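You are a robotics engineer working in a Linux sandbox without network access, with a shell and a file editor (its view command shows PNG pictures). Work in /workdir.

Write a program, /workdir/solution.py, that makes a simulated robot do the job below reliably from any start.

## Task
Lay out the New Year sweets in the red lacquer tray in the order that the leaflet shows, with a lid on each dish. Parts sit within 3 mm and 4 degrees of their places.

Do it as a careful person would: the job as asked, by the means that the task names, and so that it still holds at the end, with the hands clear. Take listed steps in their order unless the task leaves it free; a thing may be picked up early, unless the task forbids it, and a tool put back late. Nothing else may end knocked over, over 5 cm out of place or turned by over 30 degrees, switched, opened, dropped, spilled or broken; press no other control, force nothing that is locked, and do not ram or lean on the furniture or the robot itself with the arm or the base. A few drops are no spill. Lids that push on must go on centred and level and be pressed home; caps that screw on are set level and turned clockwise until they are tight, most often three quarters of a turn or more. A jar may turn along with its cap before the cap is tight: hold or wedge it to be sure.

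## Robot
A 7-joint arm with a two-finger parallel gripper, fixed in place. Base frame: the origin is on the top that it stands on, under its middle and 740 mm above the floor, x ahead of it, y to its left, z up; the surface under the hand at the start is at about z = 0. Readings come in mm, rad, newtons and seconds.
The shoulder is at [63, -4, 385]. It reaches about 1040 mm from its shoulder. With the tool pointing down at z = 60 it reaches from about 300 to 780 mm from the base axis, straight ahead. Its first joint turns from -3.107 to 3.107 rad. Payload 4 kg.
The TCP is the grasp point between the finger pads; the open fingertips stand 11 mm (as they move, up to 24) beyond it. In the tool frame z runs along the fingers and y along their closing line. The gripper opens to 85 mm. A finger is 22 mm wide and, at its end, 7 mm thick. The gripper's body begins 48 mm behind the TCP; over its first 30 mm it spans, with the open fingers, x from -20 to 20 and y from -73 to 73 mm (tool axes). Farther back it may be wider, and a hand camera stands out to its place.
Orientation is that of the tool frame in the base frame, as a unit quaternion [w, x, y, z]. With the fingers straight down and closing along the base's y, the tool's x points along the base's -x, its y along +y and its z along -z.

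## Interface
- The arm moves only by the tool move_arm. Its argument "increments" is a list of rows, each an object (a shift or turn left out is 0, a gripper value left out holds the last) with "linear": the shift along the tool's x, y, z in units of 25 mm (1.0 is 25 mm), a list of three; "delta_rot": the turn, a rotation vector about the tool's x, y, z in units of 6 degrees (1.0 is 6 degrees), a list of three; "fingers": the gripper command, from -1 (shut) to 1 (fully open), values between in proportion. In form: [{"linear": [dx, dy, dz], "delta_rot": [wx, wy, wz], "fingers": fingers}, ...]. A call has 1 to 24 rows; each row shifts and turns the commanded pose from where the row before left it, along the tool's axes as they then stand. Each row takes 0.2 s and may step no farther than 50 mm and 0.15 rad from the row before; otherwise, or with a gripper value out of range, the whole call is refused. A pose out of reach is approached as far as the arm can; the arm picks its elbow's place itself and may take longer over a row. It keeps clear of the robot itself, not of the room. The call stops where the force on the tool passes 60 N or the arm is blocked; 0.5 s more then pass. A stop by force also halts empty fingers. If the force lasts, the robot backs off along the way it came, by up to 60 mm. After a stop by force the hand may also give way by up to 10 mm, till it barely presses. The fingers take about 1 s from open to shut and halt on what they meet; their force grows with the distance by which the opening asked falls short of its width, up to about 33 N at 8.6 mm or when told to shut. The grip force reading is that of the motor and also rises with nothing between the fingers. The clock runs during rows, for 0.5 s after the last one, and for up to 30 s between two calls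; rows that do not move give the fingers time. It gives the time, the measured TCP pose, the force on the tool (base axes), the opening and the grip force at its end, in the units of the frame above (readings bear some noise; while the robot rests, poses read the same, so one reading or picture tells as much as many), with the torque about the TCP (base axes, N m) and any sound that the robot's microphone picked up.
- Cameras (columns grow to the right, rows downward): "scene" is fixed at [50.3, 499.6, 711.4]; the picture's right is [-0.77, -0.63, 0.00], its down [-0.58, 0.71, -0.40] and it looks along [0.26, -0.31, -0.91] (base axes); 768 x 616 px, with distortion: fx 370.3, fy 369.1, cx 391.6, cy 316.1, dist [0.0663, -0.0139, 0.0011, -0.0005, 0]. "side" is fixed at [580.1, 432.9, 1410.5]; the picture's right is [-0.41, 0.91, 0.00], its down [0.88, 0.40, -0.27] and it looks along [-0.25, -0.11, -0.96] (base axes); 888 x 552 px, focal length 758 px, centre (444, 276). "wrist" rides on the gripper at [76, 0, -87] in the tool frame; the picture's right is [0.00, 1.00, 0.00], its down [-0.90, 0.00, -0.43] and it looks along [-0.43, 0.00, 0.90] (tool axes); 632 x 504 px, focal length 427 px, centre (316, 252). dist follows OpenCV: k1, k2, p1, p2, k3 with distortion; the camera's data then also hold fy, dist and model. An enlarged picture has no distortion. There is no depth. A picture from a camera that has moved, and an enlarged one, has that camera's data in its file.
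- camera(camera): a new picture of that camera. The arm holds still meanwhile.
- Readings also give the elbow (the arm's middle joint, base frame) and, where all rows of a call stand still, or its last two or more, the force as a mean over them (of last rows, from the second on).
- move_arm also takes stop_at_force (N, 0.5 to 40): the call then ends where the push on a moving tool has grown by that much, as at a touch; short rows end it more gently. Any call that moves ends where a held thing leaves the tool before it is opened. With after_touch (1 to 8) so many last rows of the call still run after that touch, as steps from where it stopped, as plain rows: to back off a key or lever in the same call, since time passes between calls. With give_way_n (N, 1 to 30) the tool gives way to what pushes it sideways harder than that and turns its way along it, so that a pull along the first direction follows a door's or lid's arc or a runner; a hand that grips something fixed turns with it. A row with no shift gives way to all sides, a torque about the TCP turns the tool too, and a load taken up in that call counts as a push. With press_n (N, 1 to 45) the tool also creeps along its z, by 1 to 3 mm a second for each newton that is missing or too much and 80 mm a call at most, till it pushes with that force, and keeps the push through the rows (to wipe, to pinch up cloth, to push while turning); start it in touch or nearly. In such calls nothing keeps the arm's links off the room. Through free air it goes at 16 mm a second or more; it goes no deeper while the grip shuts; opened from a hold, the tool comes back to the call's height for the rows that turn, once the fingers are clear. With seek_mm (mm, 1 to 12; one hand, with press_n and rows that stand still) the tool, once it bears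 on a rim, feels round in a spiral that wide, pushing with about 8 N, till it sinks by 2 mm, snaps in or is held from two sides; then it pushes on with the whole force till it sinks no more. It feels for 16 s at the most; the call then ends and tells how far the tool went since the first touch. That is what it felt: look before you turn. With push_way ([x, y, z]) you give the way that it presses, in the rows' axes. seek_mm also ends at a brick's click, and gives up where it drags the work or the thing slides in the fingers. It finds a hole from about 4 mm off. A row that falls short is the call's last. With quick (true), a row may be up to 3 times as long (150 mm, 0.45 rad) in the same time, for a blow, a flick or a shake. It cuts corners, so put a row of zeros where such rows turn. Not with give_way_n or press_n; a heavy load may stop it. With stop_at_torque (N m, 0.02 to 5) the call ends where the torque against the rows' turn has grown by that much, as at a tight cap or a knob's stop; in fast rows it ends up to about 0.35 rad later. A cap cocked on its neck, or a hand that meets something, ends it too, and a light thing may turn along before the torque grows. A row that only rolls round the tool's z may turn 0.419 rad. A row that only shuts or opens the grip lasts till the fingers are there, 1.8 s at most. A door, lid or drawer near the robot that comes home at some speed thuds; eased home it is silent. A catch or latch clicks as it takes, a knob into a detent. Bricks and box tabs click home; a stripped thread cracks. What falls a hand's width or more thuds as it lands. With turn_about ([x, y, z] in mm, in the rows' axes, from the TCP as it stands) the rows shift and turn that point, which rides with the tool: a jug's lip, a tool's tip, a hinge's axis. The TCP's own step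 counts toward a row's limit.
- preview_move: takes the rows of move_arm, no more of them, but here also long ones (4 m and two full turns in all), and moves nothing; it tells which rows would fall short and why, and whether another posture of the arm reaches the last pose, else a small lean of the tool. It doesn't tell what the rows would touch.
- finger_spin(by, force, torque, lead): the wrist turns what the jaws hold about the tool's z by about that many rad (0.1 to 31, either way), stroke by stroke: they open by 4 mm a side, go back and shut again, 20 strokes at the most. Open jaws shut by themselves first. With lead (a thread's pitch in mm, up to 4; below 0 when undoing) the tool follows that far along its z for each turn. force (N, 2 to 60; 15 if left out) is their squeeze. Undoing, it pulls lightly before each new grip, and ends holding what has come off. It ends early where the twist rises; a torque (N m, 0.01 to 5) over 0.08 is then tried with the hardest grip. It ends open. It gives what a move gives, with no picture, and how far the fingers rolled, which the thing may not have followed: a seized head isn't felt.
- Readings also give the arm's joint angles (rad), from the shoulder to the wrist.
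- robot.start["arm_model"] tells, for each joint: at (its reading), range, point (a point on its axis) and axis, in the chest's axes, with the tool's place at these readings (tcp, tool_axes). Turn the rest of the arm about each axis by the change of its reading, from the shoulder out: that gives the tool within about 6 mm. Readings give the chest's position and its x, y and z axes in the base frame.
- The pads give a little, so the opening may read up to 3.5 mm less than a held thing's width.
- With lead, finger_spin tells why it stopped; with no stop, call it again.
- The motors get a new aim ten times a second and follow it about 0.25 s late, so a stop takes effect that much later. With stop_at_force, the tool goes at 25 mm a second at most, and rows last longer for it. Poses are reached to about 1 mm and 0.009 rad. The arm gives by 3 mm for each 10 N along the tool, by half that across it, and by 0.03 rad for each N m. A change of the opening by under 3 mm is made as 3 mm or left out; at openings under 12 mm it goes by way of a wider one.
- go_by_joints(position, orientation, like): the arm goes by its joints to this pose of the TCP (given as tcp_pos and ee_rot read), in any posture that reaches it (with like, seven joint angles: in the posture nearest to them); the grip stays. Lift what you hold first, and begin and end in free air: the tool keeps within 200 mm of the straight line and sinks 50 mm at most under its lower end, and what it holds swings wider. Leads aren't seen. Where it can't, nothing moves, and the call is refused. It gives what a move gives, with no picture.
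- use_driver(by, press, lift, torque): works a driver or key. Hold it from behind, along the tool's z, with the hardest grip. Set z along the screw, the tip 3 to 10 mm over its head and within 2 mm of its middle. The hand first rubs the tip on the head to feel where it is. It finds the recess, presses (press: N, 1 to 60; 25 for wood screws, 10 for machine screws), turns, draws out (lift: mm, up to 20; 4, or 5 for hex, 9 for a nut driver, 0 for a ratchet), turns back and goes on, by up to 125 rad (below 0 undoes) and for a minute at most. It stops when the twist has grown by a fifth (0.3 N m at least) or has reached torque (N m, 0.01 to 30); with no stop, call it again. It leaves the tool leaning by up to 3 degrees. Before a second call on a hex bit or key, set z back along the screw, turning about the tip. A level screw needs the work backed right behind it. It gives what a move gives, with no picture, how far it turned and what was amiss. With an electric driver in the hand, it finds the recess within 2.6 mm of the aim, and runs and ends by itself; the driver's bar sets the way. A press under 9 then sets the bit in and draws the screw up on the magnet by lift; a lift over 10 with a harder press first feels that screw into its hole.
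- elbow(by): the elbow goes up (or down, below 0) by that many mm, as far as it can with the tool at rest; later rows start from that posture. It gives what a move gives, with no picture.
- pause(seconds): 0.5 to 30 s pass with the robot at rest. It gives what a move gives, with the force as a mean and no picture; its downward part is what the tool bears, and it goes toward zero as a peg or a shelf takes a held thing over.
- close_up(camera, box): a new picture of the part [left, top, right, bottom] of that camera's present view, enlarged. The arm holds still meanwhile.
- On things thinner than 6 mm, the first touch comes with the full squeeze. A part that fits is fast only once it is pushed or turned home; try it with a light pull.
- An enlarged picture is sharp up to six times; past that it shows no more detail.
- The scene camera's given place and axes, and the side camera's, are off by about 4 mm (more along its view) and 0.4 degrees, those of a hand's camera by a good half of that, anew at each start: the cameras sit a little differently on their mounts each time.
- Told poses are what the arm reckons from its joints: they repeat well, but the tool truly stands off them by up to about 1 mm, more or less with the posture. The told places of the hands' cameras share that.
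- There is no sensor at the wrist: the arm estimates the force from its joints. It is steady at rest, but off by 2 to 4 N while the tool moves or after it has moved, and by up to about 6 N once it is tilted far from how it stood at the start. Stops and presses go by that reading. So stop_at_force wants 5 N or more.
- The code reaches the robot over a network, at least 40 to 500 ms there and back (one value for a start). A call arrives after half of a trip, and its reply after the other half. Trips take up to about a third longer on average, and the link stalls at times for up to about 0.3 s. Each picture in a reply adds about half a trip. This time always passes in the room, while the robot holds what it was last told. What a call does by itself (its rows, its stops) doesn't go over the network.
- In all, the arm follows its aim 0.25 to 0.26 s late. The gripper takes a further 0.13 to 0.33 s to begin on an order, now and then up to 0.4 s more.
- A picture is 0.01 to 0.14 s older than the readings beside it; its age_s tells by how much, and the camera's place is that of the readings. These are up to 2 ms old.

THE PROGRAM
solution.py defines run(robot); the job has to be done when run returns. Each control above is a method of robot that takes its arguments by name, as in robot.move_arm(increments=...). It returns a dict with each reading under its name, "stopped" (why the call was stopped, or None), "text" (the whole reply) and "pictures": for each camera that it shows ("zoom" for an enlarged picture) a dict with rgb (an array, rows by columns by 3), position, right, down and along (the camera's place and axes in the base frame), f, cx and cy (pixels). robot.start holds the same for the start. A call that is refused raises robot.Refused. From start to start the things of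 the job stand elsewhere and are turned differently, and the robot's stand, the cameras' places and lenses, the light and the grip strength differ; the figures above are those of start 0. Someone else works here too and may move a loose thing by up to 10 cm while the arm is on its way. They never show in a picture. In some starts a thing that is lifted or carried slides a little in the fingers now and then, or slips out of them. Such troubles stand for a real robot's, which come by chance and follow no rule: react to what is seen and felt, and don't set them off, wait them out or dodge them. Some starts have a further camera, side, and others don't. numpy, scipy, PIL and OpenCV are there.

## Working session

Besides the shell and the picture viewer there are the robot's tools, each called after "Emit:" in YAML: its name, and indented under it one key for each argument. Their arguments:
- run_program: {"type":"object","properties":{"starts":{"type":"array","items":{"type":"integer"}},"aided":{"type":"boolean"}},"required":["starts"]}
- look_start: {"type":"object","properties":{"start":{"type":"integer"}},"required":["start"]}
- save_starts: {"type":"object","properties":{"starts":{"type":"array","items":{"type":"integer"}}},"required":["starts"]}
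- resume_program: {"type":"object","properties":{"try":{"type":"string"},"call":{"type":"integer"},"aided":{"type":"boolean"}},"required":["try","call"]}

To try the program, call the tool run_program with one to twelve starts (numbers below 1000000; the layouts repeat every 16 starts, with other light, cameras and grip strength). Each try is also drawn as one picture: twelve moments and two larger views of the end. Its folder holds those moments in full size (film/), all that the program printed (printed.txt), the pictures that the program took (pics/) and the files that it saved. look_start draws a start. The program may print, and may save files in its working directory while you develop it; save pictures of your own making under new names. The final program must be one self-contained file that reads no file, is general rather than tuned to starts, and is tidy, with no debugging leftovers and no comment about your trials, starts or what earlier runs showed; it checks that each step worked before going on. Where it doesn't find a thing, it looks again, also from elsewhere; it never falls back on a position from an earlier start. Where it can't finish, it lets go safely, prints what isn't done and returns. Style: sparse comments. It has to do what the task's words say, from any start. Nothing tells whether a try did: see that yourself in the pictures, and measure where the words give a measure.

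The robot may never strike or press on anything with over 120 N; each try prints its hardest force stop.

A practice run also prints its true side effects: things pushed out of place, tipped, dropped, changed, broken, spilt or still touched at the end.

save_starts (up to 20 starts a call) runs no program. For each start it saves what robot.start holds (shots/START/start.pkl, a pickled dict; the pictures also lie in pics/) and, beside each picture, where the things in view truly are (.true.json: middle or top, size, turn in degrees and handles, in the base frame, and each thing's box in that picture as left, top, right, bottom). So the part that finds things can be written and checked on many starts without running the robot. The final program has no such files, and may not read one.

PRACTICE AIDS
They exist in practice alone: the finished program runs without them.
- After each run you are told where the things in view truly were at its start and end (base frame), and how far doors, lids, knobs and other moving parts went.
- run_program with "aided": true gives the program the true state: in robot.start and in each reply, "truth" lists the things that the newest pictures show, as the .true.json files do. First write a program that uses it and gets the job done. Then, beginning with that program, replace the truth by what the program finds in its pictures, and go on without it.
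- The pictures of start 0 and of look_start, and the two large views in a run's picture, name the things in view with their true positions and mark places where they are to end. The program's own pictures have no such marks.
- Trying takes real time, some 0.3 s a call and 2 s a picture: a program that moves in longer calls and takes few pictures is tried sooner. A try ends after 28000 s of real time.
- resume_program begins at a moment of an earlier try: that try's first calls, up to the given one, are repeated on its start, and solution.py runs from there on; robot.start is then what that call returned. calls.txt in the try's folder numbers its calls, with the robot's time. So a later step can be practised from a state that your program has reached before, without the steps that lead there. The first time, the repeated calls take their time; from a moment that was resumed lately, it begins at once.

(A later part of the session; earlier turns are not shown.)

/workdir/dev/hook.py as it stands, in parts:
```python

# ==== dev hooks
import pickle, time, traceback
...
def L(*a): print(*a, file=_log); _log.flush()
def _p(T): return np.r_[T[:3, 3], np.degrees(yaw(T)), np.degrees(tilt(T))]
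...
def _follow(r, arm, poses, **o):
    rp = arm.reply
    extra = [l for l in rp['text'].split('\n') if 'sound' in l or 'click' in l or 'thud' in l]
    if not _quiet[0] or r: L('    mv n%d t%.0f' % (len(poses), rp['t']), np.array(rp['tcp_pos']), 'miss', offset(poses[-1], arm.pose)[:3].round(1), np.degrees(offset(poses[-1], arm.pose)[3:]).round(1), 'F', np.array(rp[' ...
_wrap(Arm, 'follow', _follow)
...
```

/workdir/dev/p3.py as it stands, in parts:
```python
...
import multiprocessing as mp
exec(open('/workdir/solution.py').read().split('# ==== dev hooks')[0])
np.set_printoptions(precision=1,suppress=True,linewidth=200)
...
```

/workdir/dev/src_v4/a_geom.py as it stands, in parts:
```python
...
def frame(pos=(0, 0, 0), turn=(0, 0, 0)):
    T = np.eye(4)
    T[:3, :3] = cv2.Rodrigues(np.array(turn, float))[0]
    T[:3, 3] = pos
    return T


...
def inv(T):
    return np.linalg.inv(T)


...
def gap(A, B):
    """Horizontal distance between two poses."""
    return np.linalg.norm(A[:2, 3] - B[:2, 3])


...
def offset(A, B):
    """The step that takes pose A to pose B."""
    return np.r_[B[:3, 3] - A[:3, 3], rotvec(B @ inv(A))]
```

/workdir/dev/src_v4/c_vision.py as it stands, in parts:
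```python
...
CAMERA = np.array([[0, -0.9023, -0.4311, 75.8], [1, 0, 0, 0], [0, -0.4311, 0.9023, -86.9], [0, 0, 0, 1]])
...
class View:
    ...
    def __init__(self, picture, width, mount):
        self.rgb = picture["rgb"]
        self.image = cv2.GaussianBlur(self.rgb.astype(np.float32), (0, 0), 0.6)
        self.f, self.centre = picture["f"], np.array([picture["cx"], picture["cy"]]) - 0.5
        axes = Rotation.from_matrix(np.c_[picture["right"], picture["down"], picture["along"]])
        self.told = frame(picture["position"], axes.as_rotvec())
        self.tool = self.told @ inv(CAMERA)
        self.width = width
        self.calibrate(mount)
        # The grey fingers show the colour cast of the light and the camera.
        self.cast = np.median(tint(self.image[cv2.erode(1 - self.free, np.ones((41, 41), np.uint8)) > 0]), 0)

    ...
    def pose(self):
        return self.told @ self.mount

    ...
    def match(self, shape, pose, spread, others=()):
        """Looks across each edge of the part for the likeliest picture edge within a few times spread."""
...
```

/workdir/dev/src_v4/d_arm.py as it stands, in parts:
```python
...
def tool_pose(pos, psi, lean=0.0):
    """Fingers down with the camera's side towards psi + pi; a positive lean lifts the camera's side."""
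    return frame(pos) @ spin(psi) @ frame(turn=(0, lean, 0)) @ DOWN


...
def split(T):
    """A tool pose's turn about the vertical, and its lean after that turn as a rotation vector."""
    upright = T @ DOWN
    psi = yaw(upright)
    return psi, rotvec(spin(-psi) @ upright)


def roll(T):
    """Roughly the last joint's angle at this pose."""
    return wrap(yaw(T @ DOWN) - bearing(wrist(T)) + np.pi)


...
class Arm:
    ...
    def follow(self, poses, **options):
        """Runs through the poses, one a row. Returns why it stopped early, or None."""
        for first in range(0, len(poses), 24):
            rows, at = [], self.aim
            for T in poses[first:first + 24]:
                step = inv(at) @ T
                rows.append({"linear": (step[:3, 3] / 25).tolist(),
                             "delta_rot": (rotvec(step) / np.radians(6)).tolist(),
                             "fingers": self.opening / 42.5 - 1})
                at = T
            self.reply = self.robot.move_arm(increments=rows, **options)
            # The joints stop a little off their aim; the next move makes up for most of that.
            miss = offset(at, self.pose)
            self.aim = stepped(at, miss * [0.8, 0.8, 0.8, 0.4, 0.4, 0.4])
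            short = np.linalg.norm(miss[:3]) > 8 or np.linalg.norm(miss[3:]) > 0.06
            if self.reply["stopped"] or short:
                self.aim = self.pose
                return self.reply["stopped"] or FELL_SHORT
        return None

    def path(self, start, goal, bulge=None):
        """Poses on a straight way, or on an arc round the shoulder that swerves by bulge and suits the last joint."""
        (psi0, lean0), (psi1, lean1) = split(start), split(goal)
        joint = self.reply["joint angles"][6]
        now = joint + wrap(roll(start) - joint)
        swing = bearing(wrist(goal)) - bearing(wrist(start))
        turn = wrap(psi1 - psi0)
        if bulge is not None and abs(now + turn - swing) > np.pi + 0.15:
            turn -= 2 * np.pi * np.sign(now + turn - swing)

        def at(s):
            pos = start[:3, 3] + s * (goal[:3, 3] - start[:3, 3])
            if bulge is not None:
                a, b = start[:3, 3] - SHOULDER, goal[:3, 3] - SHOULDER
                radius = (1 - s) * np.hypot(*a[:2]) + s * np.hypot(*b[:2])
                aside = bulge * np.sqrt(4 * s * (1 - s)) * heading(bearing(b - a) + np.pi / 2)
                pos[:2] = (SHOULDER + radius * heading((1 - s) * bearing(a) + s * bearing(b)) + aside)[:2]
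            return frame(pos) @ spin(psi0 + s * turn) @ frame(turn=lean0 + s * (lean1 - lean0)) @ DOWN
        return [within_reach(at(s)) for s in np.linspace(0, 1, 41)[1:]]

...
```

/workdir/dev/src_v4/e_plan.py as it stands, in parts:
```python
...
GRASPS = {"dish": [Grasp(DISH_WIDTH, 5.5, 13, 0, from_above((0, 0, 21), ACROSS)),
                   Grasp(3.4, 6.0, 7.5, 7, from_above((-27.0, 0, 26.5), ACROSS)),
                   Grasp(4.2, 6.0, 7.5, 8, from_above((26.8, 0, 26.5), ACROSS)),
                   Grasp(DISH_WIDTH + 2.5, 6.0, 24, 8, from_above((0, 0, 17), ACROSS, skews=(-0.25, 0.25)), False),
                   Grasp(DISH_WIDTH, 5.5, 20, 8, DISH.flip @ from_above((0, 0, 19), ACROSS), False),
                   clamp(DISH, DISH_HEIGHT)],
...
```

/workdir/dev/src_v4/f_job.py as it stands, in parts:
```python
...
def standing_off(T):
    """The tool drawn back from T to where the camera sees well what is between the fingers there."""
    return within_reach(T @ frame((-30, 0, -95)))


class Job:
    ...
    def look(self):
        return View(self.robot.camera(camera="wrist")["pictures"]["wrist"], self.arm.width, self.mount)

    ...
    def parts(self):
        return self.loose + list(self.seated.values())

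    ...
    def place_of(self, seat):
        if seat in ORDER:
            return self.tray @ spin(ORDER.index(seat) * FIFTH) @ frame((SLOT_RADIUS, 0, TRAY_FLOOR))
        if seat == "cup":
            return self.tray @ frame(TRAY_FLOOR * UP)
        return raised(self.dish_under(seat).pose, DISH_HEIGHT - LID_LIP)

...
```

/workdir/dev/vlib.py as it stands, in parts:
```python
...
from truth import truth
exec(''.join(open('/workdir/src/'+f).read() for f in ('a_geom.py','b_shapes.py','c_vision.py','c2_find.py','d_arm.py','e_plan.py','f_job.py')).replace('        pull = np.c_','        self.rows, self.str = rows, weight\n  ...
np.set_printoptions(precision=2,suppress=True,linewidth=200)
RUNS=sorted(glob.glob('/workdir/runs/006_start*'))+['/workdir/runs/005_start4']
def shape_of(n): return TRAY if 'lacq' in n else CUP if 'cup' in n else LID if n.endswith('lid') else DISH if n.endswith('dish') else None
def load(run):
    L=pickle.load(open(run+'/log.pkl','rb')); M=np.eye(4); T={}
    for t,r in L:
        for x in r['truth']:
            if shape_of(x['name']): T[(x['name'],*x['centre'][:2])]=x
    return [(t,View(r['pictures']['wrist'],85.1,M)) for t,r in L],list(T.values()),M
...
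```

```bash
cd /workdir && cat > dev/replay.py <<'EOF'
"""python replay.py RUN [own]: feeds a run's pictures through the solver (+hook); log in /tmp/replay/RUN/log.txt"""
import sys,os,glob,json
run=glob.glob('/workdir/runs/'+sys.argv[1]+'*')[0]
if 'own' in sys.argv: code=open(run+'/solution.py').read().split('# ==== dev hooks')[0]
else: code=''.join(open('/workdir/src/'+f).read() for f in ('a_geom.py','b_shapes.py','c_vision.py','c2_find.py','d_arm.py','e_plan.py','f_job.py'))
d='/tmp/replay/'+os.path.basename(run); os.makedirs(d,exist_ok=True); os.chdir(d); folder=run
exec(code+open('/workdir/dev/hook.py').read())
files=sorted(glob.glob(folder+'/pics/*_wrist.png'))[1:]
state={}
_take=Job.take
def take(self,part,grasp,hold): state['grasp']=grasp; return _take(self,part,grasp,hold)
Job.take=take
_sit=Job.sitting
def sitting(self,seat,view):
    r=_sit(self,seat,view); L('     sitting',seat,round(r,2),'tray',_p(self.tray)); return r
Job.sitting=sitting
_cp=Job.check_place
def cp(self,*a):
    _cp(self,*a); L('     tray now',_p(self.tray))
Job.check_place=cp
class Fake:
    class Refused(Exception): pass
    def __init__(s):
        s.T=tool_pose((342,288,325),0); s.w=85; s.start=s.reply(); s.k=0
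    def reply(s):
        x,y,z,w=Rotation.from_matrix(s.T[:3,:3]).as_quat()
        return {'t':0,'tcp_pos':s.T[:3,3].tolist(),'ee_rot':[w,x,y,z],'width':s.w,'stopped':None,'text':'','contact_force':[0,0,0],'joint angles':[0]*6+[roll(s.T)]}
    def move_arm(s,increments,**o):
        for r in increments:
            s.T=s.T@frame(np.array(r['linear'])*25,np.array(r['delta_rot'])*np.radians(6)); s.w=(r['fingers']+1)*42.5
            g=state.get('grasp')
            if g and s.w<g.width: s.w=g.width-.7
        return s.reply()
    def elbow(s,**k): return s.reply()
    def camera(s,camera):
        f=files[s.k]; s.k+=1; p={k:np.array(v) for k,v in json.load(open(f[:-3]+'json')).items()}; p['rgb']=cv2.imread(f)[:,:,::-1].copy()
        T=frame(p['position'],Rotation.from_matrix(np.c_[p['right'],p['down'],p['along']]).as_rotvec())@inv(CAMERA)
        L('  PIC',os.path.basename(f)[:3],'off',offset(s.T,T)[:3].round(0),np.degrees(offset(s.T,T)[3:]).round(0))
        return {'pictures':{'wrist':p}}
run(Fake())
EOF
cd dev && time python replay.py 024_start311 own; grep -v "^    mv" /tmp/replay/024_start311/log.txt | grep -v "^  PIC.*off \[[ -]*[012]\. *[-]*[012]\. *[-]*[012]\.\]" | cut -c1-170 | head -150
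```

```text
Trying again: the lid is not where it was
Trying again: the lid is not where it was
Trying again: the lid is not where it was
Trying again: the lid is not where it was
Trying again: the lid is not seen in the fingers
Trying again: the lid is not seen in the fingers
Trying again: the lid is not seen in the fingers
Trying again: the lid is not seen in the fingers
Trying again: the lid is not where it was
Trying again: the lid is not seen in the fingers
Trying again: the lid is not seen in the fingers
Trying again: the lid is not where it was
Trying again: the lid is not seen in the fingers
Trying again: the lid is not seen in the fingers
ng>", line 1071, in look
  File "<string>", line 1634, in g
  File "/workdir/dev/replay.py", line 36, in camera
    f=files[s.k]; s.k+=1; p={k:np.array(v) for k,v in json.load(open(f[:-3]+'json')).items()}; p['rgb']=cv2.imread(f)[:,:,::-1].copy()
      ~~~~~^^^^^
IndexError: list index out of range

leaflet (array([463.41, 313.93,   0.  ,  -0.95,   0.  ]), 215, np.float64(1.7414829920296244))
SURVEY tray [315.12 191.99  -0.   176.23   0.  ] mount [ 1.25 -1.3  -0.84  0.07  0.06  0.01] pics 16 cpu 105
    yellow [390.13 410.55   6.3  -89.96   0.86]
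    green [256.64 499.79   5.17 -90.37   0.  ]
    lid [247.76  13.98   6.99  97.83   1.07]
    blue [390.87 499.51   5.72 -90.03   0.  ]
    orange [410.73 608.72   2.95 104.91   0.18]
    white [251.8  637.34   4.68  55.1   10.49]
    lid [ 387.88 -114.29    7.03  -90.19    1.53]
    lid [ 387.8  -202.37    7.8   -90.06    2.1 ]
    lid [ 240.83 -158.96    5.69  146.91    0.  ]
    cup [285.09 407.4    5.7   -0.     0.  ]
    lid [356.68  -6.63   5.18 168.81   1.11]
PLAN white [251.8  637.34   4.68  55.1   10.49] -> white grasp 0  lean -0.2 tilt 0.18 margins 21 78 roll -1.8 0.6 crowd [0.] [1.]
  fit pic16 dish [250.56 638.86   6.23  55.22   9.38] score 0.99 share 1.00 d [-1.2  1.5  1.5] [ 1.1 -0.6  0.2] 
  fit pic17 dish [250.33 638.6    6.12  55.1    9.7 ] score 0.99 share 1.00 d [-0.2 -0.3 -0.1] [-0.3  0.6 -0.2] 
  fit pic18 dish [250.25 638.93  36.28  55.07   9.93] score 0.99 share 0.78 d [0.3 0.2 0. ] [ 0.2  0.1 -0.1] 
  PIC 075 off [ 3. -0. -1.] [ 0. -0.  0.]
  fit pic19 dish [253.15 168.43  65.94 176.38   0.  ] score 1.00 share 0.78 d [0. 0. 0.] [-0.  0. -0.] 
  fit pic19 tray [314.86 192.15  -0.22 176.27   0.  ] score 0.92 share 0.54 d [-0.3  0.2 -0.2] [0. 0. 0.] 
     tray now [314.86 192.15  -0.22 176.27   0.  ]
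  fit pic20 dish [252.66 196.52  39.25 176.38   0.  ] score 1.00 share 0.78 d [-0.  0. -0.] [-0.  0. -0.] 
  fit pic20 tray [314.79 192.26  -0.27 176.23   0.  ] score 0.83 share 0.46 d [-0.1  0.1 -0. ] [-0. -0. -0.] 
     tray now [314.79 192.26  -0.27 176.23   0.  ]
  PIC 088 off [ 0. -0.  5.] [ 0. -0.  0.]
  fit pic21 tray [314.82 191.67  -0.4  176.22   0.  ] score 0.97 share 0.66 d [ 0.  -0.6 -0.1] [ 0.  0. -0.] 
     tray now [314.82 191.67  -0.4  176.22   0.  ]
  fit pic21 dish [252.54 195.93   9.62 176.33   0.  ] score 0.99 share 1.00 d [0.6 0.1 0. ] [0.  0.  0.1] 
     sitting white 0.41 tray [314.82 191.67  -0.4  176.22   0.  ]
SET white [-0.57 -0.15  0.    0.11  0.  ] t 0 cpu 107
PLAN orange [410.73 608.72   2.95 104.91   0.18] -> orange grasp 0  lean -0.05 tilt 0.05 margins 37 28 roll 2.3 -0.9 crowd [0.] [1.]
  fit pic22 dish [409.54 608.3    7.29 105.22   0.  ] score 1.00 share 1.00 d [-1.2 -0.4  4.3] [ 0.  -0.2  0.3] 
  fit pic23 dish [409.58 608.38   7.53 105.14   0.  ] score 0.99 share 1.00 d [0.  0.1 0.2] [ 0.   0.  -0.1] 
  fit pic24 dish [409.54 608.36  36.4  105.2    0.  ] score 1.00 share 0.80 d [-0.5 -0.3 -0.9] [-0.   0.  -0.1] 
  fit pic25 dish [ 258.8   146.07   61.46 -111.81    0.23] score 0.99 share 0.80 d [ 0. -0. -0.] [-0.  0.  0.] 
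  fit pic25 tray [315.19 191.85  -0.6  176.29   0.  ] score 0.72 share 0.46 d [ 0.4  0.2 -0.2] [-0.  -0.   0.1] 
     tray now [315.19 191.85  -0.6  176.29   0.  ]
  fit pic26 dish [ 291.83  133.84   39.95 -111.86    0.23] score 0.99 share 0.80 d [ 0. -0. -0.] [-0. -0. -0.] 
  fit pic26 tray [315.23 191.85  -0.61 176.32   0.  ] score 0.74 share 0.41 d [ 0.  0. -0.] [0. 0. 0.] 
     tray now [315.23 191.85  -0.61 176.32   0.  ]
  PIC 121 off [-0. -1.  5.] [ 0. -0.  0.]
  fit pic27 tray [315.02 192.11  -0.45 176.35   0.  ] score 0.66 share 0.52 d [-0.2  0.3  0.2] [0. 0. 0.] 
     tray now [315.02 192.11  -0.45 176.35   0.  ]
  fit pic27 dish [ 291.74  133.78    9.57 -111.54    0.  ] score 1.00 share 1.00 d [-0.   0.2  0. ] [-0.  -0.   0.1] 
     sitting orange 0.42 tray [315.02 192.11  -0.45 176.35   0.  ]
SET orange [-0.19 -0.11  0.    0.12  0.  ] t 0 cpu 111
PLAN green [256.64 499.79   5.17 -90.37   0.  ] -> green grasp 0  lean 0.25 tilt 0.25 margins 215 18 roll -1.4 0.5 crowd [1.2] [2.]
  fit pic28 dish [255.48 500.65   8.26 -90.01   0.  ] score 1.00 share 1.00 d [-1.2  0.9  3.1] [0.  0.  0.4] 
  fit pic29 dish [255.68 500.52   7.54 -89.92   0.  ] score 0.99 share 1.00 d [ 0.2 -0.1 -0.7] [-0.  -0.   0.1] 
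  fit pic30 dish [257.31 501.06  37.86 -89.88   0.12] score 0.96 share 0.79 d [ 0.8  0.1 -0.2] [-0.1  0.1  0.1] 
  fit pic31 dish [357.24 119.6   62.17 -39.78   0.  ] score 0.97 share 0.79 d [-0.  -0.1  0. ] [ 0. -0. -0.] 
  fit pic31 tray [315.14 192.16  -0.56 176.29   0.  ] score 0.63 share 0.46 d [ 0.1  0.  -0.1] [-0.  -0.  -0.1] 
     tray now [315.14 192.16  -0.56 176.29   0.  ]
  fit pic32 dish [364.19 151.74  39.84 -39.81   0.  ] score 1.00 share 0.79 d [-0.  -0.1  0. ] [ 0. -0. -0.] 
  fit pic32 tray [315.21 192.3   -0.55 176.31   0.  ] score 0.82 share 0.41 d [0.1 0.1 0. ] [-0. -0.  0.] 
     tray now [315.21 192.3   -0.55 176.31   0.  ]
  PIC 152 off [-2. -0.  6.] [-0.  0. -0.]
  fit pic33 tray [314.94 192.03  -0.66 176.33   0.  ] score 0.74 share 0.48 d [-0.3 -0.3 -0.1] [-0.  0.  0.] 
     tray now [314.94 192.03  -0.66 176.33   0.  ]
  fit pic33 dish [362.97 151.51   9.44 -39.6    0.  ] score 1.00 share 1.00 d [-0.5 -0.3  0.1] [ 0.  -0.   0.1] 
     sitting green 0.42 tray [314.94 192.03  -0.66 176.33   0.  ]
SET green [-0.16 -0.54  0.    0.08  0.  ] t 0 cpu 114
PLAN yellow [390.13 410.55   6.3  -89.96   0.86] -> yellow grasp 0  lean 0.0 tilt 0.01 margins 196 132 roll -0.9 1.5 crowd [1.] [1.3]
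  fit pic34 dish [389.27 412.27   7.35 -90.02   0.  ] score 1.00 share 1.00 d [-0.9  1.7  1.1] [ 0.7 -0.6 -0.1] 
  fit pic35 dish [389.56 412.39   7.6  -90.05   0.  ] score 1.00 share 1.00 d [0.3 0.1 0.3] [ 0.  0. -0.] 
  fit pic36 dish [390.35 412.68  38.02 -90.12   0.15] score 1.00 share 0.80 d [ 0.1  0.1 -0. ] [-0.   0.  -0.3] 
  fit pic37 dish [388.88 195.07  61.19  32.53   0.2 ] score 0.98 share 0.80 d [-0. -0. -0.] [ 0. -0.  0.] 
  fit pic37 tray [315.09 192.13  -0.82 176.23   0.  ] score 0.90 share 0.41 d [ 0.1  0.1 -0.2] [ 0.  -0.  -0.1] 
     tray now [315.09 192.13  -0.82 176.23   0.  ]
  fit pic38 dish [368.95 225.94  39.38  32.01   0.2 ] score 1.00 share 0.80 d [-0. -0.  0.] [-0. -0.  0.] 
  fit pic38 tray [315.09 192.12  -0.79 176.26   0.  ] score 0.87 share 0.37 d [-0. -0.  0.] [0. 0. 0.] 
     tray now [315.09 192.12  -0.79 176.26   0.  ]
  PIC 182 off [0. 0. 6.] [0. 0. 0.]
  fit pic39 tray [315.33 191.85  -0.89 176.28   0.  ] score 0.93 share 0.39 d [ 0.2 -0.3 -0.1] [0. 0. 0.] 
     tray now [315.33 191.85  -0.89 176.28   0.  ]
  fit pic39 dish [368.66 225.46   9.15  32.37   0.  ] score 1.00 share 1.00 d [ 0.1 -0.   0. ] [-0.   0.   0.1] 
     sitting yellow 0.42 tray [315.33 191.85  -0.89 176.28   0.  ]
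SET yellow [ 0.03 -0.07  0.    0.09  0.  ] t 0 cpu 116
PLAN blue [390.87 499.51   5.72 -90.03   0.  ] -> blue grasp 0  lean 0.0 tilt 0.0 margins 129 99 roll 2.2 -0.6 crowd [0.] [1.4]
  fit pic40 dish [389.57 500.19   7.49 -90.02   0.  ] score 1.00 share 1.00 d [-1.3  0.7  1.8] [0. 0. 0.] 
  fit pic41 dish [389.49 500.12   7.36 -90.01   0.  ] score 1.00 share 1.00 d [-0.1 -0.1 -0.1] [0. 0. 0.] 
  fit pic42 dish [389.51 500.3   37.36 -89.99   0.13] score 1.00 share 0.79 d [-0.3 -0.4 -0.1] [-0.  -0.1 -0.1] 
  fit pic43 dish [262.96 242.96  61.4  104.03   0.  ] score 0.98 share 0.79 d [ 0. -0. -0.] [0. 0. 0.] 
  fit pic43 tray [315.07 192.19  -0.95 176.25   0.  ] score 0.93 share 0.36 d [-0.3  0.3 -0.1] [ 0.  0. -0.] 
     tray now [315.07 192.19  -0.95 176.25   0.  ]
  fit pic44 dish [300.08 253.78  39.59 104.04   0.  ] score 1.00 share 0.79 d [ 0. -0.  0.] [0. 0. 0.] 
  fit pic44 tray [315.07 192.21  -0.93 176.25   0.  ] score 0.88 share 0.18 d [-0.  0.  0.] [-0.  0.  0.] 
     tray now [315.07 192.21  -0.93 176.25   0.  ]
  PIC 210 off [-0. -0.  6.] [-0.  0.  0.]
  fit pic45 tray [314.65 192.19  -0.94 176.21   0.  ] score 0.92 share 0.33 d [-0.4 -0.  -0. ] [ 0. -0. -0.] 
     tray now [314.65 192.19  -0.94 176.21   0.  ]
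  fit pic45 dish [298.57 253.08   9.14 104.37   0.  ] score 1.00 share 1.00 d [-0.6 -0.2  0.1] [ 0.  -0.   0.2] 
     sitting blue 0.42 tray [314.65 192.19  -0.94 176.21   0.  ]
SET blue [-0.02  0.64  0.    0.16  0.  ] t 0 cpu 118
PLAN cup [285.09 407.4    5.7   -0.     0.  ] -> cup grasp 0  lean -0.05 tilt 0.05 margins 207 81 roll 2.0 -0.7 crowd [0.] [3.3]
  fit pic46 cup [284.79 408.37   7.4   -0.     0.  ] score 0.92 share 1.00 d [-0.3  1.   1.7] [-0. -0. -0.] 
  fit pic47 cup [284.72 408.37   7.36   0.     0.  ] score 0.85 share 1.00 d [-0.1  0.  -0. ] [ 0. -0.  0.] 
  fit pic48 cup [284.77 408.58  37.69   0.15   0.18] score 0.78 share 0.78 d [-0.2 -0.1 -0.1] [ 0.1 -0.2  0. ] 
  fit pic49 cup [348.2  181.49  60.27 -19.03   0.  ] score 0.75 share 0.78 d [0. 0. 0.] [-0. -0. -0.] 
  fit pic49 tray [315.3  192.02  -1.02 176.24   0.  ] score 0.99 share 0.22 d [ 0.6 -0.2 -0.1] [0. 0. 0.] 
     tray now [315.3  192.02  -1.02 176.24   0.  ]
  fit pic50 cup [315.07 191.86  38.83 -18.56   0.1 ] score 0.74 share 0.78 d [ 0. -0.  0.] [ 0. -0. -0.] 
  fit pic50 tray [315.28 192.01  -1.01 176.24   0.  ] score 0.83 share 0.10 d [-0. -0.  0.] [ 0.  0. -0.] 
     tray now [315.28 192.01  -1.01 176.24   0.  ]
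  PIC 238 off [0. 0. 6.] [-0.  0.  0.]
  fit pic51 tray [315.41 191.65  -1.01 176.17   0.  ] score 0.88 share 0.15 d [ 0.1 -0.4 -0. ] [ 0.   0.  -0.1] 
     tray now [315.41 191.65  -1.01 176.17   0.  ]
  fit pic51 cup [315.95 192.57   9.   176.17   0.01] score 0.77 share 1.00 d [0.5 0.9 0. ] [-0.  0. -0.] 
     sitting cup 0.31 tray [315.41 191.65  -1.01 176.17   0.  ]
SET cup [-0.48 -0.96  0.   -0.    0.  ] t 0 cpu 120
PLAN lid [ 387.88 -114.29    7.03  -90.19    1.53] -> lid on yellow grasp 0  lean 0.0 tilt 0.03 margins 96 131 roll -1.3 -0.1 crowd [0.] [0.8]
  PIC 243 off [-0. -3. -0.] [ 2. -0. -0.]
  fit pic52 lid [ 389.38 -111.84    6.72  -89.96    0.  ] score 0.94 share 1.00 d [ 1.5  2.4 -0.3] [ 1.5 -0.1  0.2] 
  fit pic53 lid [ 389.55 -111.91    6.69  -90.03    0.  ] score 0.92 share 1.00 d [ 0.2 -0.1 -0. ] [ 0.  -0.  -0.1] 
  fit pic54 lid [ 389.68 -112.11   37.12  -90.13    0.22] score 0.92 share 0.73 d [ 0.1 -0.3  0.2] [ 0.2 -0.  -0.1] 
  fit pic55 lid [335.96 203.78  89.68  32.55   0.2 ] score 0.88 share 0.73 d [0. 0. 0.] [-0.  0. -0.] 
  fit pic55 dish [368.62 225.88   9.12  32.38   0.  ] score 1.00 share 1.00 d [-0.2  0.7  0.1] [-0.   0.   0.1] 
     tray now [315.3  192.26  -0.88 176.3    0.  ]
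  fit pic56 lid [368.77 226.11  63.95  32.56   0.24] score 0.93 share 0.73 d [-0. -0.  0.] [-0.  0. -0.] 
  fit pic56 dish [368.6  225.9    9.12  32.38   0.  ] score 0.84 share 0.74 d [-0.  0.  0.] [-0. -0. -0.] 
     tray now [315.28 192.29  -0.88 176.29   0.  ]
  PIC 266 off [-0.  1.  4.] [-0.  0. -0.]
  fit pic57 lid [368.87 225.78  38.07  32.32   0.  ] score 0.79 share 1.00 d [ 0.3 -0.1 -0.1] [ 0.  -0.  -0.1] 
     sitting lid on yellow 0.23 tray [315.28 192.29  -0.88 176.29   0.  ]
SET lid on yellow [ 0.17 -0.25  0.   -0.06  0.  ] t 0 cpu 125
PLAN lid [356.68  -6.63   5.18 168.81   1.11] -> lid on blue grasp 0  lean 0.0 tilt 0.02 margins 50 97 roll 0.1 -1.9 crowd [0.] [0.9]
  PIC 270 off [  61. -221.    3.] [-1.  2. 86.]
  fit pic58 lid [356.72  -6.5    5.17 168.81   0.  ] score 0.00 share 0.00 d [ 0.   0.1 -0. ] [ 1.1 -0.3  0. ] 
TROUBLE the lid is not where it was
  PIC 272 off [  42. -257. -172.] [  0.   0. -23.]
  PIC 277 off [ -34. -192. -168.] [-0.  0. 91.]
  PIC 282 off [-133.  269. -115.] [ -0.  -0. 113.]
FALLEN lid [356.68  -6.63   0.  ] None pics 62
  PIC 285 off [ -51.  411. -142.] [ -0.  -0. 142.]
  PIC 293 off [-192.  410.  -73.] [-0.  0. 28.]
  PIC 298 off [ -34.  121. -105.] [  -1.   -1. -110.]
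SEEK lid [356.68  -6.63   5.18 168.81   1.11] gone {} pics 65 cpu 147
    lid [358.17  -4.73   7.13 168.25   0.  ] 
    lid [247.76  13.98   6.99  97.83   1.07] 
    lid [ 387.8  -202.37    7.8   -90.06    2.1 ] 
    lid [ 240.83 -158.96    5.69  146.91    0.  ] 
    true []
PLAN lid [358.17  -4.73   7.13 168.25   0.  ] -> lid on white grasp 0  lean 0.0 tilt 0.0 margins 49 24 roll -0.2 -0.9 crowd [0.] [1.]
  PIC 300 off [ 29.  -6. -69.] [ -0.  -0. -15.]
  fit pic65 lid [358.6   -4.71   6.88 168.32   0.  ] score 0.98 share 0.84 d [ 0.4  0.  -0.2] [-0.   0.   0.1] 
  PIC 305 off [-0.  0.  4.] [ -0.  -0. -15.]
  fit pic66 lid [358.56  -4.71   6.82 168.33   0.  ] score 0.62 share 0.84 d [-0.  -0.  -0.1] [-0.  0.  0.] 
PLAN lid [358.6   -4.71   6.88 168.32   0.  ] -> lid on green grasp 0  lean 0.0 tilt 0.0 margins 50 88 roll -0.4 1.7 crowd [0.] [0.9]
  PIC 309 off [-32. 283. -11.] [ -0.   0. -64.]
  fit pic67 lid [358.6   -4.71   6.88 168.32   0.  ] score 0.00 share 0.00 d [ 0.  0. -0.] [ 0. -0. -0.] 
real	7m56.759s
user	7m47.520s
sys	0m6.080s
```

```bash
cd /workdir/dev && python - <<'EOF'
s=open('replay.py').read()
s=s.replace("run(Fake())",'''def tool_at(k):
    p={a:np.array(v) for a,v in json.load(open(files[k][:-3]+'json')).items()}
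    return frame(p['position'],Rotation.from_matrix(np.c_[p['right'],p['down'],p['along']]).as_rotvec())@inv(CAMERA)
def dist(A,B): return np.linalg.norm(offset(A,B)*[1,1,1,100,100,100])
def plan(self,parts,seats):
    g=GRASPS[parts[0].shape.name][0]; A=tool_at(F.k); B=tool_at(F.k+4)
    part,hold=min(((p,h) for p in parts for h in g.holds),key=lambda c:dist(standing_off(c[0].pose@c[1]),A))
    seat=min(seats,key=lambda s:gap(self.place_of(s),B)); L('PLAN',part.name,seat,round(dist(standing_off(part.pose@hold),A)))
    return part,seat,g,hold,False
Job.plan=plan
def recover(self): raise SystemExit
if 'go' not in sys.argv: Job.recover=recover
def route(self,goal): return self.arm.aim,[goal]
Job.route=route
F=Fake(); run(F)''')
open('replay.py','w').write(s)
EOF
time python replay.py 024_start311 own; grep -v "^    mv" /tmp/replay/024_start311/log.txt | grep -v "^  PIC" | cut -c1-150 | sed -n '/SET lid on yellow/,$p'
```

```text
Trying again: the lid on green dish does not sit right
SET lid on yellow [ 0.17 -0.25  0.   -0.06  0.  ] t 0 cpu 127
PLAN lid lid on white 2
  fit pic58 lid [ 389.26 -200.35    7.54  -89.99    0.  ] score 0.99 share 1.00 d [ 1.5  2.  -0.3] [2.1 0.3 0.1] 
  fit pic59 lid [ 389.31 -200.28    7.58  -89.93    0.  ] score 0.94 share 1.00 d [0.  0.1 0. ] [-0.   0.   0.1] 
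  fit pic60 lid [ 389.06 -199.62   37.72  -90.      0.29] score 0.85 share 0.71 d [-0.2  0.7 -0.2] [-0.2 -0.  -0. ] 
  fit pic61 lid [213.69 198.71  90.48 176.86   0.  ] score 0.94 share 0.71 d [ 0. -0. -0.] [-0.  0. -0.] 
  fit pic61 dish [252.69 196.56   9.19 176.37   0.  ] score 1.00 share 1.00 d [-0.3  0.1  0.1] [-0.  0. -0.] 
     tray now [314.98 192.35  -0.81 176.27   0.  ]
  fit pic62 lid [252.21 196.76  63.22 176.42   0.  ] score 0.83 share 0.71 d [ 0. -0. -0.] [ 0. -0.  0.] 
  fit pic62 dish [252.71 196.56   9.19 176.37   0.  ] score 0.81 share 0.21 d [ 0.  0. -0.] [-0.  0.  0.] 
     tray now [314.99 192.35  -0.81 176.27   0.  ]
  fit pic63 lid [252.08 197.44  38.15 176.42   0.  ] score 0.88 share 1.00 d [-0.6  0.9 -0. ] [-0.  -0.   0.1] 
     sitting lid on white 0.32 tray [314.99 192.35  -0.81 176.27   0.  ]
SET lid on white [ 0.67 -0.83  0.    0.05  0.  ] t 0 cpu 131
PLAN lid lid on blue 1
  fit pic64 lid [358.15  -4.67   7.41 168.49   0.  ] score 0.97 share 1.00 d [1.5 2.  2.2] [ 1.1 -0.3 -0.3] 
  fit pic65 lid [358.29  -4.62   6.5  168.13   0.  ] score 0.92 share 1.00 d [ 0.1  0.  -0.9] [ 0.  -0.  -0.4] 
  fit pic66 lid [358.83  -4.53  36.74 168.32   0.11] score 0.96 share 0.70 d [ 0.5 -0.1 -0. ] [0.1 0.2 0.4] 
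  fit pic67 lid [299.52 291.43  90.69 104.66   0.4 ] score 0.93 share 0.70 d [ 0. -0.  0.] [ 0.  0. -0.] 
  fit pic67 dish [299.11 253.13   9.31 104.39   0.  ] score 1.00 share 0.97 d [ 0.2 -0.1  0.1] [ 0.  0. -0.] 
     tray now [315.21 192.24  -0.69 176.23   0.  ]
  fit pic68 lid [299.56 253.35  63.3  104.65   0.  ] score 0.97 share 0.70 d [ 0. -0.  0.] [ 0.  0. -0.] 
  fit pic68 dish [299.13 253.14   9.31 104.39   0.  ] score 0.89 share 0.32 d [0. 0. 0.] [-0.  0. -0.] 
     tray now [315.23 192.25  -0.69 176.23   0.  ]
  fit pic69 lid [299.12 253.85  38.3  104.4    0.  ] score 0.81 share 1.00 d [-0.   0.7 -0. ] [-0. -0.  0.] 
     sitting lid on blue 0.25 tray [315.23 192.25  -0.69 176.23   0.  ]
SET lid on blue [ 0.69 -0.17  0.    0.01  0.  ] t 0 cpu 135
PLAN lid lid on orange 1
  fit pic70 lid [ 243.1  -157.82    7.15  146.88    0.  ] score 0.98 share 1.00 d [2.3 1.1 1.5] [ 0.  0. -0.] 
  fit pic71 lid [ 243.12 -157.82    6.88  146.85    0.  ] score 0.98 share 1.00 d [ 0.   0.  -0.3] [ 0.  0. -0.] 
  fit pic72 lid [ 243.42 -157.45   37.56  146.96    0.25] score 0.93 share 0.70 d [0.2 0.1 0.1] [0.2 0.2 0. ] 
  fit pic73 lid [ 289.2   102.04   91.77 -111.63    0.  ] score 0.84 share 0.70 d [ 0. -0. -0.] [-0.  0.  0.] 
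  fit pic73 dish [ 291.78  133.53    9.28 -111.56    0.  ] score 0.99 share 0.94 d [-0.  -0.4 -0. ] [0.  0.  0.1] 
     tray now [315.09 191.85  -0.72 176.32   0.  ]
  fit pic74 lid [ 292.65  133.59   63.3  -111.63    0.  ] score 0.78 share 0.70 d [ 0. -0. -0.] [-0.  0.  0.] 
  fit pic74 dish [ 291.79  133.51    9.29 -111.55    0.  ] score 0.91 share 0.34 d [ 0. -0.  0.] [0. 0. 0.] 
     tray now [315.09 191.83  -0.71 176.33   0.  ]
  fit pic75 lid [ 291.33  132.91   38.32 -111.61    0.  ] score 0.87 share 1.00 d [-0.5 -0.6  0. ] [-0.  -0.  -0.1] 
     sitting lid on orange 0.31 tray [315.09 191.83  -0.71 176.33   0.  ]
SET lid on orange [ 0.72 -0.21  0.   -0.06  0.  ] t 0 cpu 139
PLAN lid lid on green 1
  fit pic76 lid [248.46  15.8    6.61  97.64   0.  ] score 0.85 share 1.00 d [ 0.7  1.8 -0.4] [ 0.9  0.6 -0.2] 
  fit pic77 lid [248.59  15.72   6.5   97.57   0.  ] score 0.88 share 1.00 d [ 0.1 -0.1 -0.1] [ 0.   0.  -0.1] 
  fit pic78 lid [248.93  15.51  36.35  97.72   0.12] score 0.96 share 0.69 d [ 0.1 -0.3  0. ] [-0.   0.   0.3] 
  fit pic79 lid [396.31 104.33  90.37 -39.79   0.  ] score 0.92 share 0.69 d [ 0. -0.  0.] [ 0.  0. -0.] 
  fit pic79 dish [362.4  150.82   9.31 -39.64   0.  ] score 0.98 share 0.77 d [-0.7 -0.5  0. ] [ 0. -0. -0.] 
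     tray now [314.4  191.39  -0.69 176.28   0.  ]
  fit pic80 lid [362.88 151.42  63.27 -39.78   0.  ] score 0.79 share 0.69 d [0. 0. 0.] [ 0. -0. -0.] 
  fit pic80 dish [364.91 153.5    9.29 -40.19   0.  ] score 0.66 share 0.21 d [ 2.5  2.7 -0. ] [-0.   0.  -0.6] 
     tray now [317.31 194.53  -0.71 175.73   0.  ]
  fit pic81 lid [365.47 154.06  38.29 -39.82   0.  ] score 0.46 share 1.00 d [ 0.6  0.6 -0. ] [ 0.  -0.   0.4] 
     sitting lid on green 0 tray [317.31 194.53  -0.71 175.73   0.  ]
  fit pic82 tray [315.51 192.62  -0.7  175.28   0.  ] score 0.81 share 0.09 d [-1.8 -1.9  0. ] [ 0.  -0.  -0.5] 
     tray now [315.51 192.62  -0.7  175.28   0.  ]
  fit pic82 lid [362.71 151.32  38.29 -40.58   0.  ] score 0.42 share 1.00 d [-0.1  0.1 -0. ] [ 0.  -0.   0.1] 
     sitting lid on green 0 tray [315.51 192.62  -0.7  175.28   0.  ]
  fit pic83 tray [315.08 192.3   -0.71 175.29   0.  ] score 0.73 share 0.22 d [-0.4 -0.3 -0. ] [ 0. -0.  0.] 
     tray now [315.08 192.3   -0.71 175.29   0.  ]
  fit pic83 lid [361.99 151.16  38.31 -40.53   0.  ] score 0.46 share 1.00 d [-0.4  0.3  0. ] [-0.  -0.   0.1] 
     sitting lid on green 0 tray [315.08 192.3   -0.71 175.29   0.  ]
  fit pic84 tray [315.14 192.03  -0.73 175.13   0.  ] score 0.70 share 0.13 d [ 0.1 -0.3 -0. ] [ 0.   0.  -0.2] 
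     tray now [315.14 192.03  -0.73 175.13   0.  ]
  fit pic84 lid [363.55 150.9   62.04 -39.6    3.8 ] score 0.72 share 0.99 d [ 1.2  0.4 23.8] [-2.9 -2.4  1.2] 
     sitting lid on green -0.16 tray [315.14 192.03  -0.73 175.13   0.  ]
TROUBLE the lid on green dish does not sit right
real	2m33.857s
user	2m29.616s
sys	0m2.646s
```

```bash
cd /workdir && cat > dev/x2.py <<'EOF'
import re,glob,numpy as np
np.set_printoptions(precision=2,suppress=True,linewidth=200)
rows=[]
for f in sorted(glob.glob('/workdir/runs/0[12][1258]_*/log.txt')):
    if int(f.split('/')[3][:3])<18: continue
    plan=''
    for l in open(f):
        if l.startswith('PLAN'): plan=l.split()[1]
        m=re.match(r'  fit pic(\d+) (\w+) \[(.*?)\] score (\S+) share (\S+) d \[(.*?)\] \[(.*?)\]',l)
        if m and (m[2]=='tray' or (m[2]=='dish' and plan=='lid')):
            d=np.array(m[6].split(),float); r=np.array(m[7].split(),float)
            rows.append((f.split('/')[3],int(m[1]),m[2],plan,float(m[4]),float(m[5]),np.hypot(*d[:2]),d[2],r[2]))
for sh in('tray','dish'):
  for lo,hi in((0,.15),(.15,.25),(.25,.35),(.35,.5),(.5,.7),(.7,1.01)):
    R=np.array([r[4:] for r in rows if r[2]==sh and lo<=r[5]<hi])
    if len(R): print(sh,lo,hi,len(R),'score',np.percentile(R[:,0],[0,2,10,50]),'xy',np.percentile(R[:,2],[50,90,98,100]),'yaw',np.percentile(abs(R[:,4]),[50,90,98,100]))
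for r in rows:
    if r[6]>1.6 or abs(r[8])>.7 or r[4]<(.5 if r[2]=='tray' else .62): print(r[:4],np.array(r[4:]))
EOF
python dev/x2.py
```

```text
tray 0 0.15 34 score [0.51 0.54 0.67 0.82] xy [0.   0.56 0.81 0.82] yaw [0.  0.1 0.9 1.3]
tray 0.15 0.25 151 score [0.68 0.74 0.78 0.86] xy [0.14 0.58 0.82 1.12] yaw [0.  0.1 0.1 0.2]
tray 0.25 0.35 95 score [0.57 0.69 0.79 0.87] xy [0.14 0.48 0.81 0.91] yaw [0.1 0.2 0.3 2.7]
tray 0.35 0.5 212 score [0.54 0.61 0.68 0.84] xy [0.2  0.61 0.92 1.3 ] yaw [0.  0.1 0.1 2.6]
tray 0.5 0.7 78 score [0.56 0.58 0.63 0.77] xy [0.28 0.65 1.43 1.8 ] yaw [0.05 0.1  0.2  0.2 ]
tray 0.7 1.01 1 score [0.98 0.98 0.98 0.98] xy [0.1 0.1 0.1 0.1] yaw [0. 0. 0. 0.]
dish 0.15 0.25 32 score [0.61 0.62 0.64 0.82] xy [0.   0.   4.25 9.83] yaw [0.   0.   0.61 0.8 ]
dish 0.25 0.35 16 score [0.78 0.8  0.86 0.9 ] xy [0.   0.1  0.17 0.2 ] yaw [0. 0. 0. 0.]
dish 0.35 0.5 20 score [0.77 0.8  0.84 0.91] xy [0.1  0.1  4.09 6.53] yaw [0. 0. 0. 0.]
dish 0.5 0.7 10 score [0.76 0.77 0.81 0.86] xy [0.1  0.88 2.   2.28] yaw [0.   0.23 1.17 1.4 ]
dish 0.7 1.01 152 score [0.73 0.77 0.83 1.  ] xy [0.5  1.32 3.59 9.55] yaw [0.05 0.3  0.6  1.5 ]
('018_start102', 59, 'dish', 'lid') [0.61 0.21 0.   0.   0.  ]
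('018_start105', 66, 'dish', 'lid') [1.   1.   1.63 0.1  0.  ]
('018_start105', 72, 'dish', 'lid') [ 0.98  0.94  1.6  -0.   -0.  ]
('018_start96', 51, 'tray', 'cup') [ 0.74  0.11  0.41 -0.   -1.3 ]
('018_start96', 55, 'dish', 'lid') [0.94 1.   1.78 0.1  0.6 ]
('021_start103', 31, 'tray', 'white') [ 0.84  0.52  1.8  -0.1  -0.1 ]
('021_start230', 51, 'tray', 'yellow') [ 0.81  0.32  0.22 -0.1  -2.7 ]
('021_start230', 61, 'tray', 'yellow') [0.89 0.38 0.73 0.   2.6 ]
('021_start230', 115, 'dish', 'lid') [0.77 0.36 6.53 0.   0.  ]
('021_start230', 116, 'dish', 'lid') [ 1.    0.77  6.56 -0.   -0.2 ]
('022_start58', 89, 'dish', 'lid') [ 1.    1.    1.66  0.   -0.  ]
('022_start58', 101, 'dish', 'lid') [ 0.99  0.89  1.78 -0.   -0.  ]
('022_start61', 98, 'dish', 'lid') [ 0.91  0.65  2.28 -0.   -1.4 ]
('022_start61', 103, 'dish', 'lid') [0.91 0.73 2.46 0.2  0.6 ]
('022_start62', 97, 'dish', 'lid') [ 1.    1.    2.11 -0.    0.1 ]
('022_start62', 103, 'dish', 'lid') [1.   0.99 1.61 0.   0.1 ]
('022_start63', 93, 'dish', 'lid') [ 1.    0.88  0.95  0.2  -1.5 ]
('022_start63', 99, 'dish', 'lid') [1.   0.84 5.41 0.1  1.5 ]
('022_start63', 111, 'dish', 'lid') [1.   0.77 3.61 0.3  0.2 ]
('025_start311', 74, 'dish', 'lid') [0.95 0.19 9.83 0.   0.8 ]
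('025_start311', 75, 'dish', 'lid') [ 1.    1.    9.55 -0.   -0.8 ]
```

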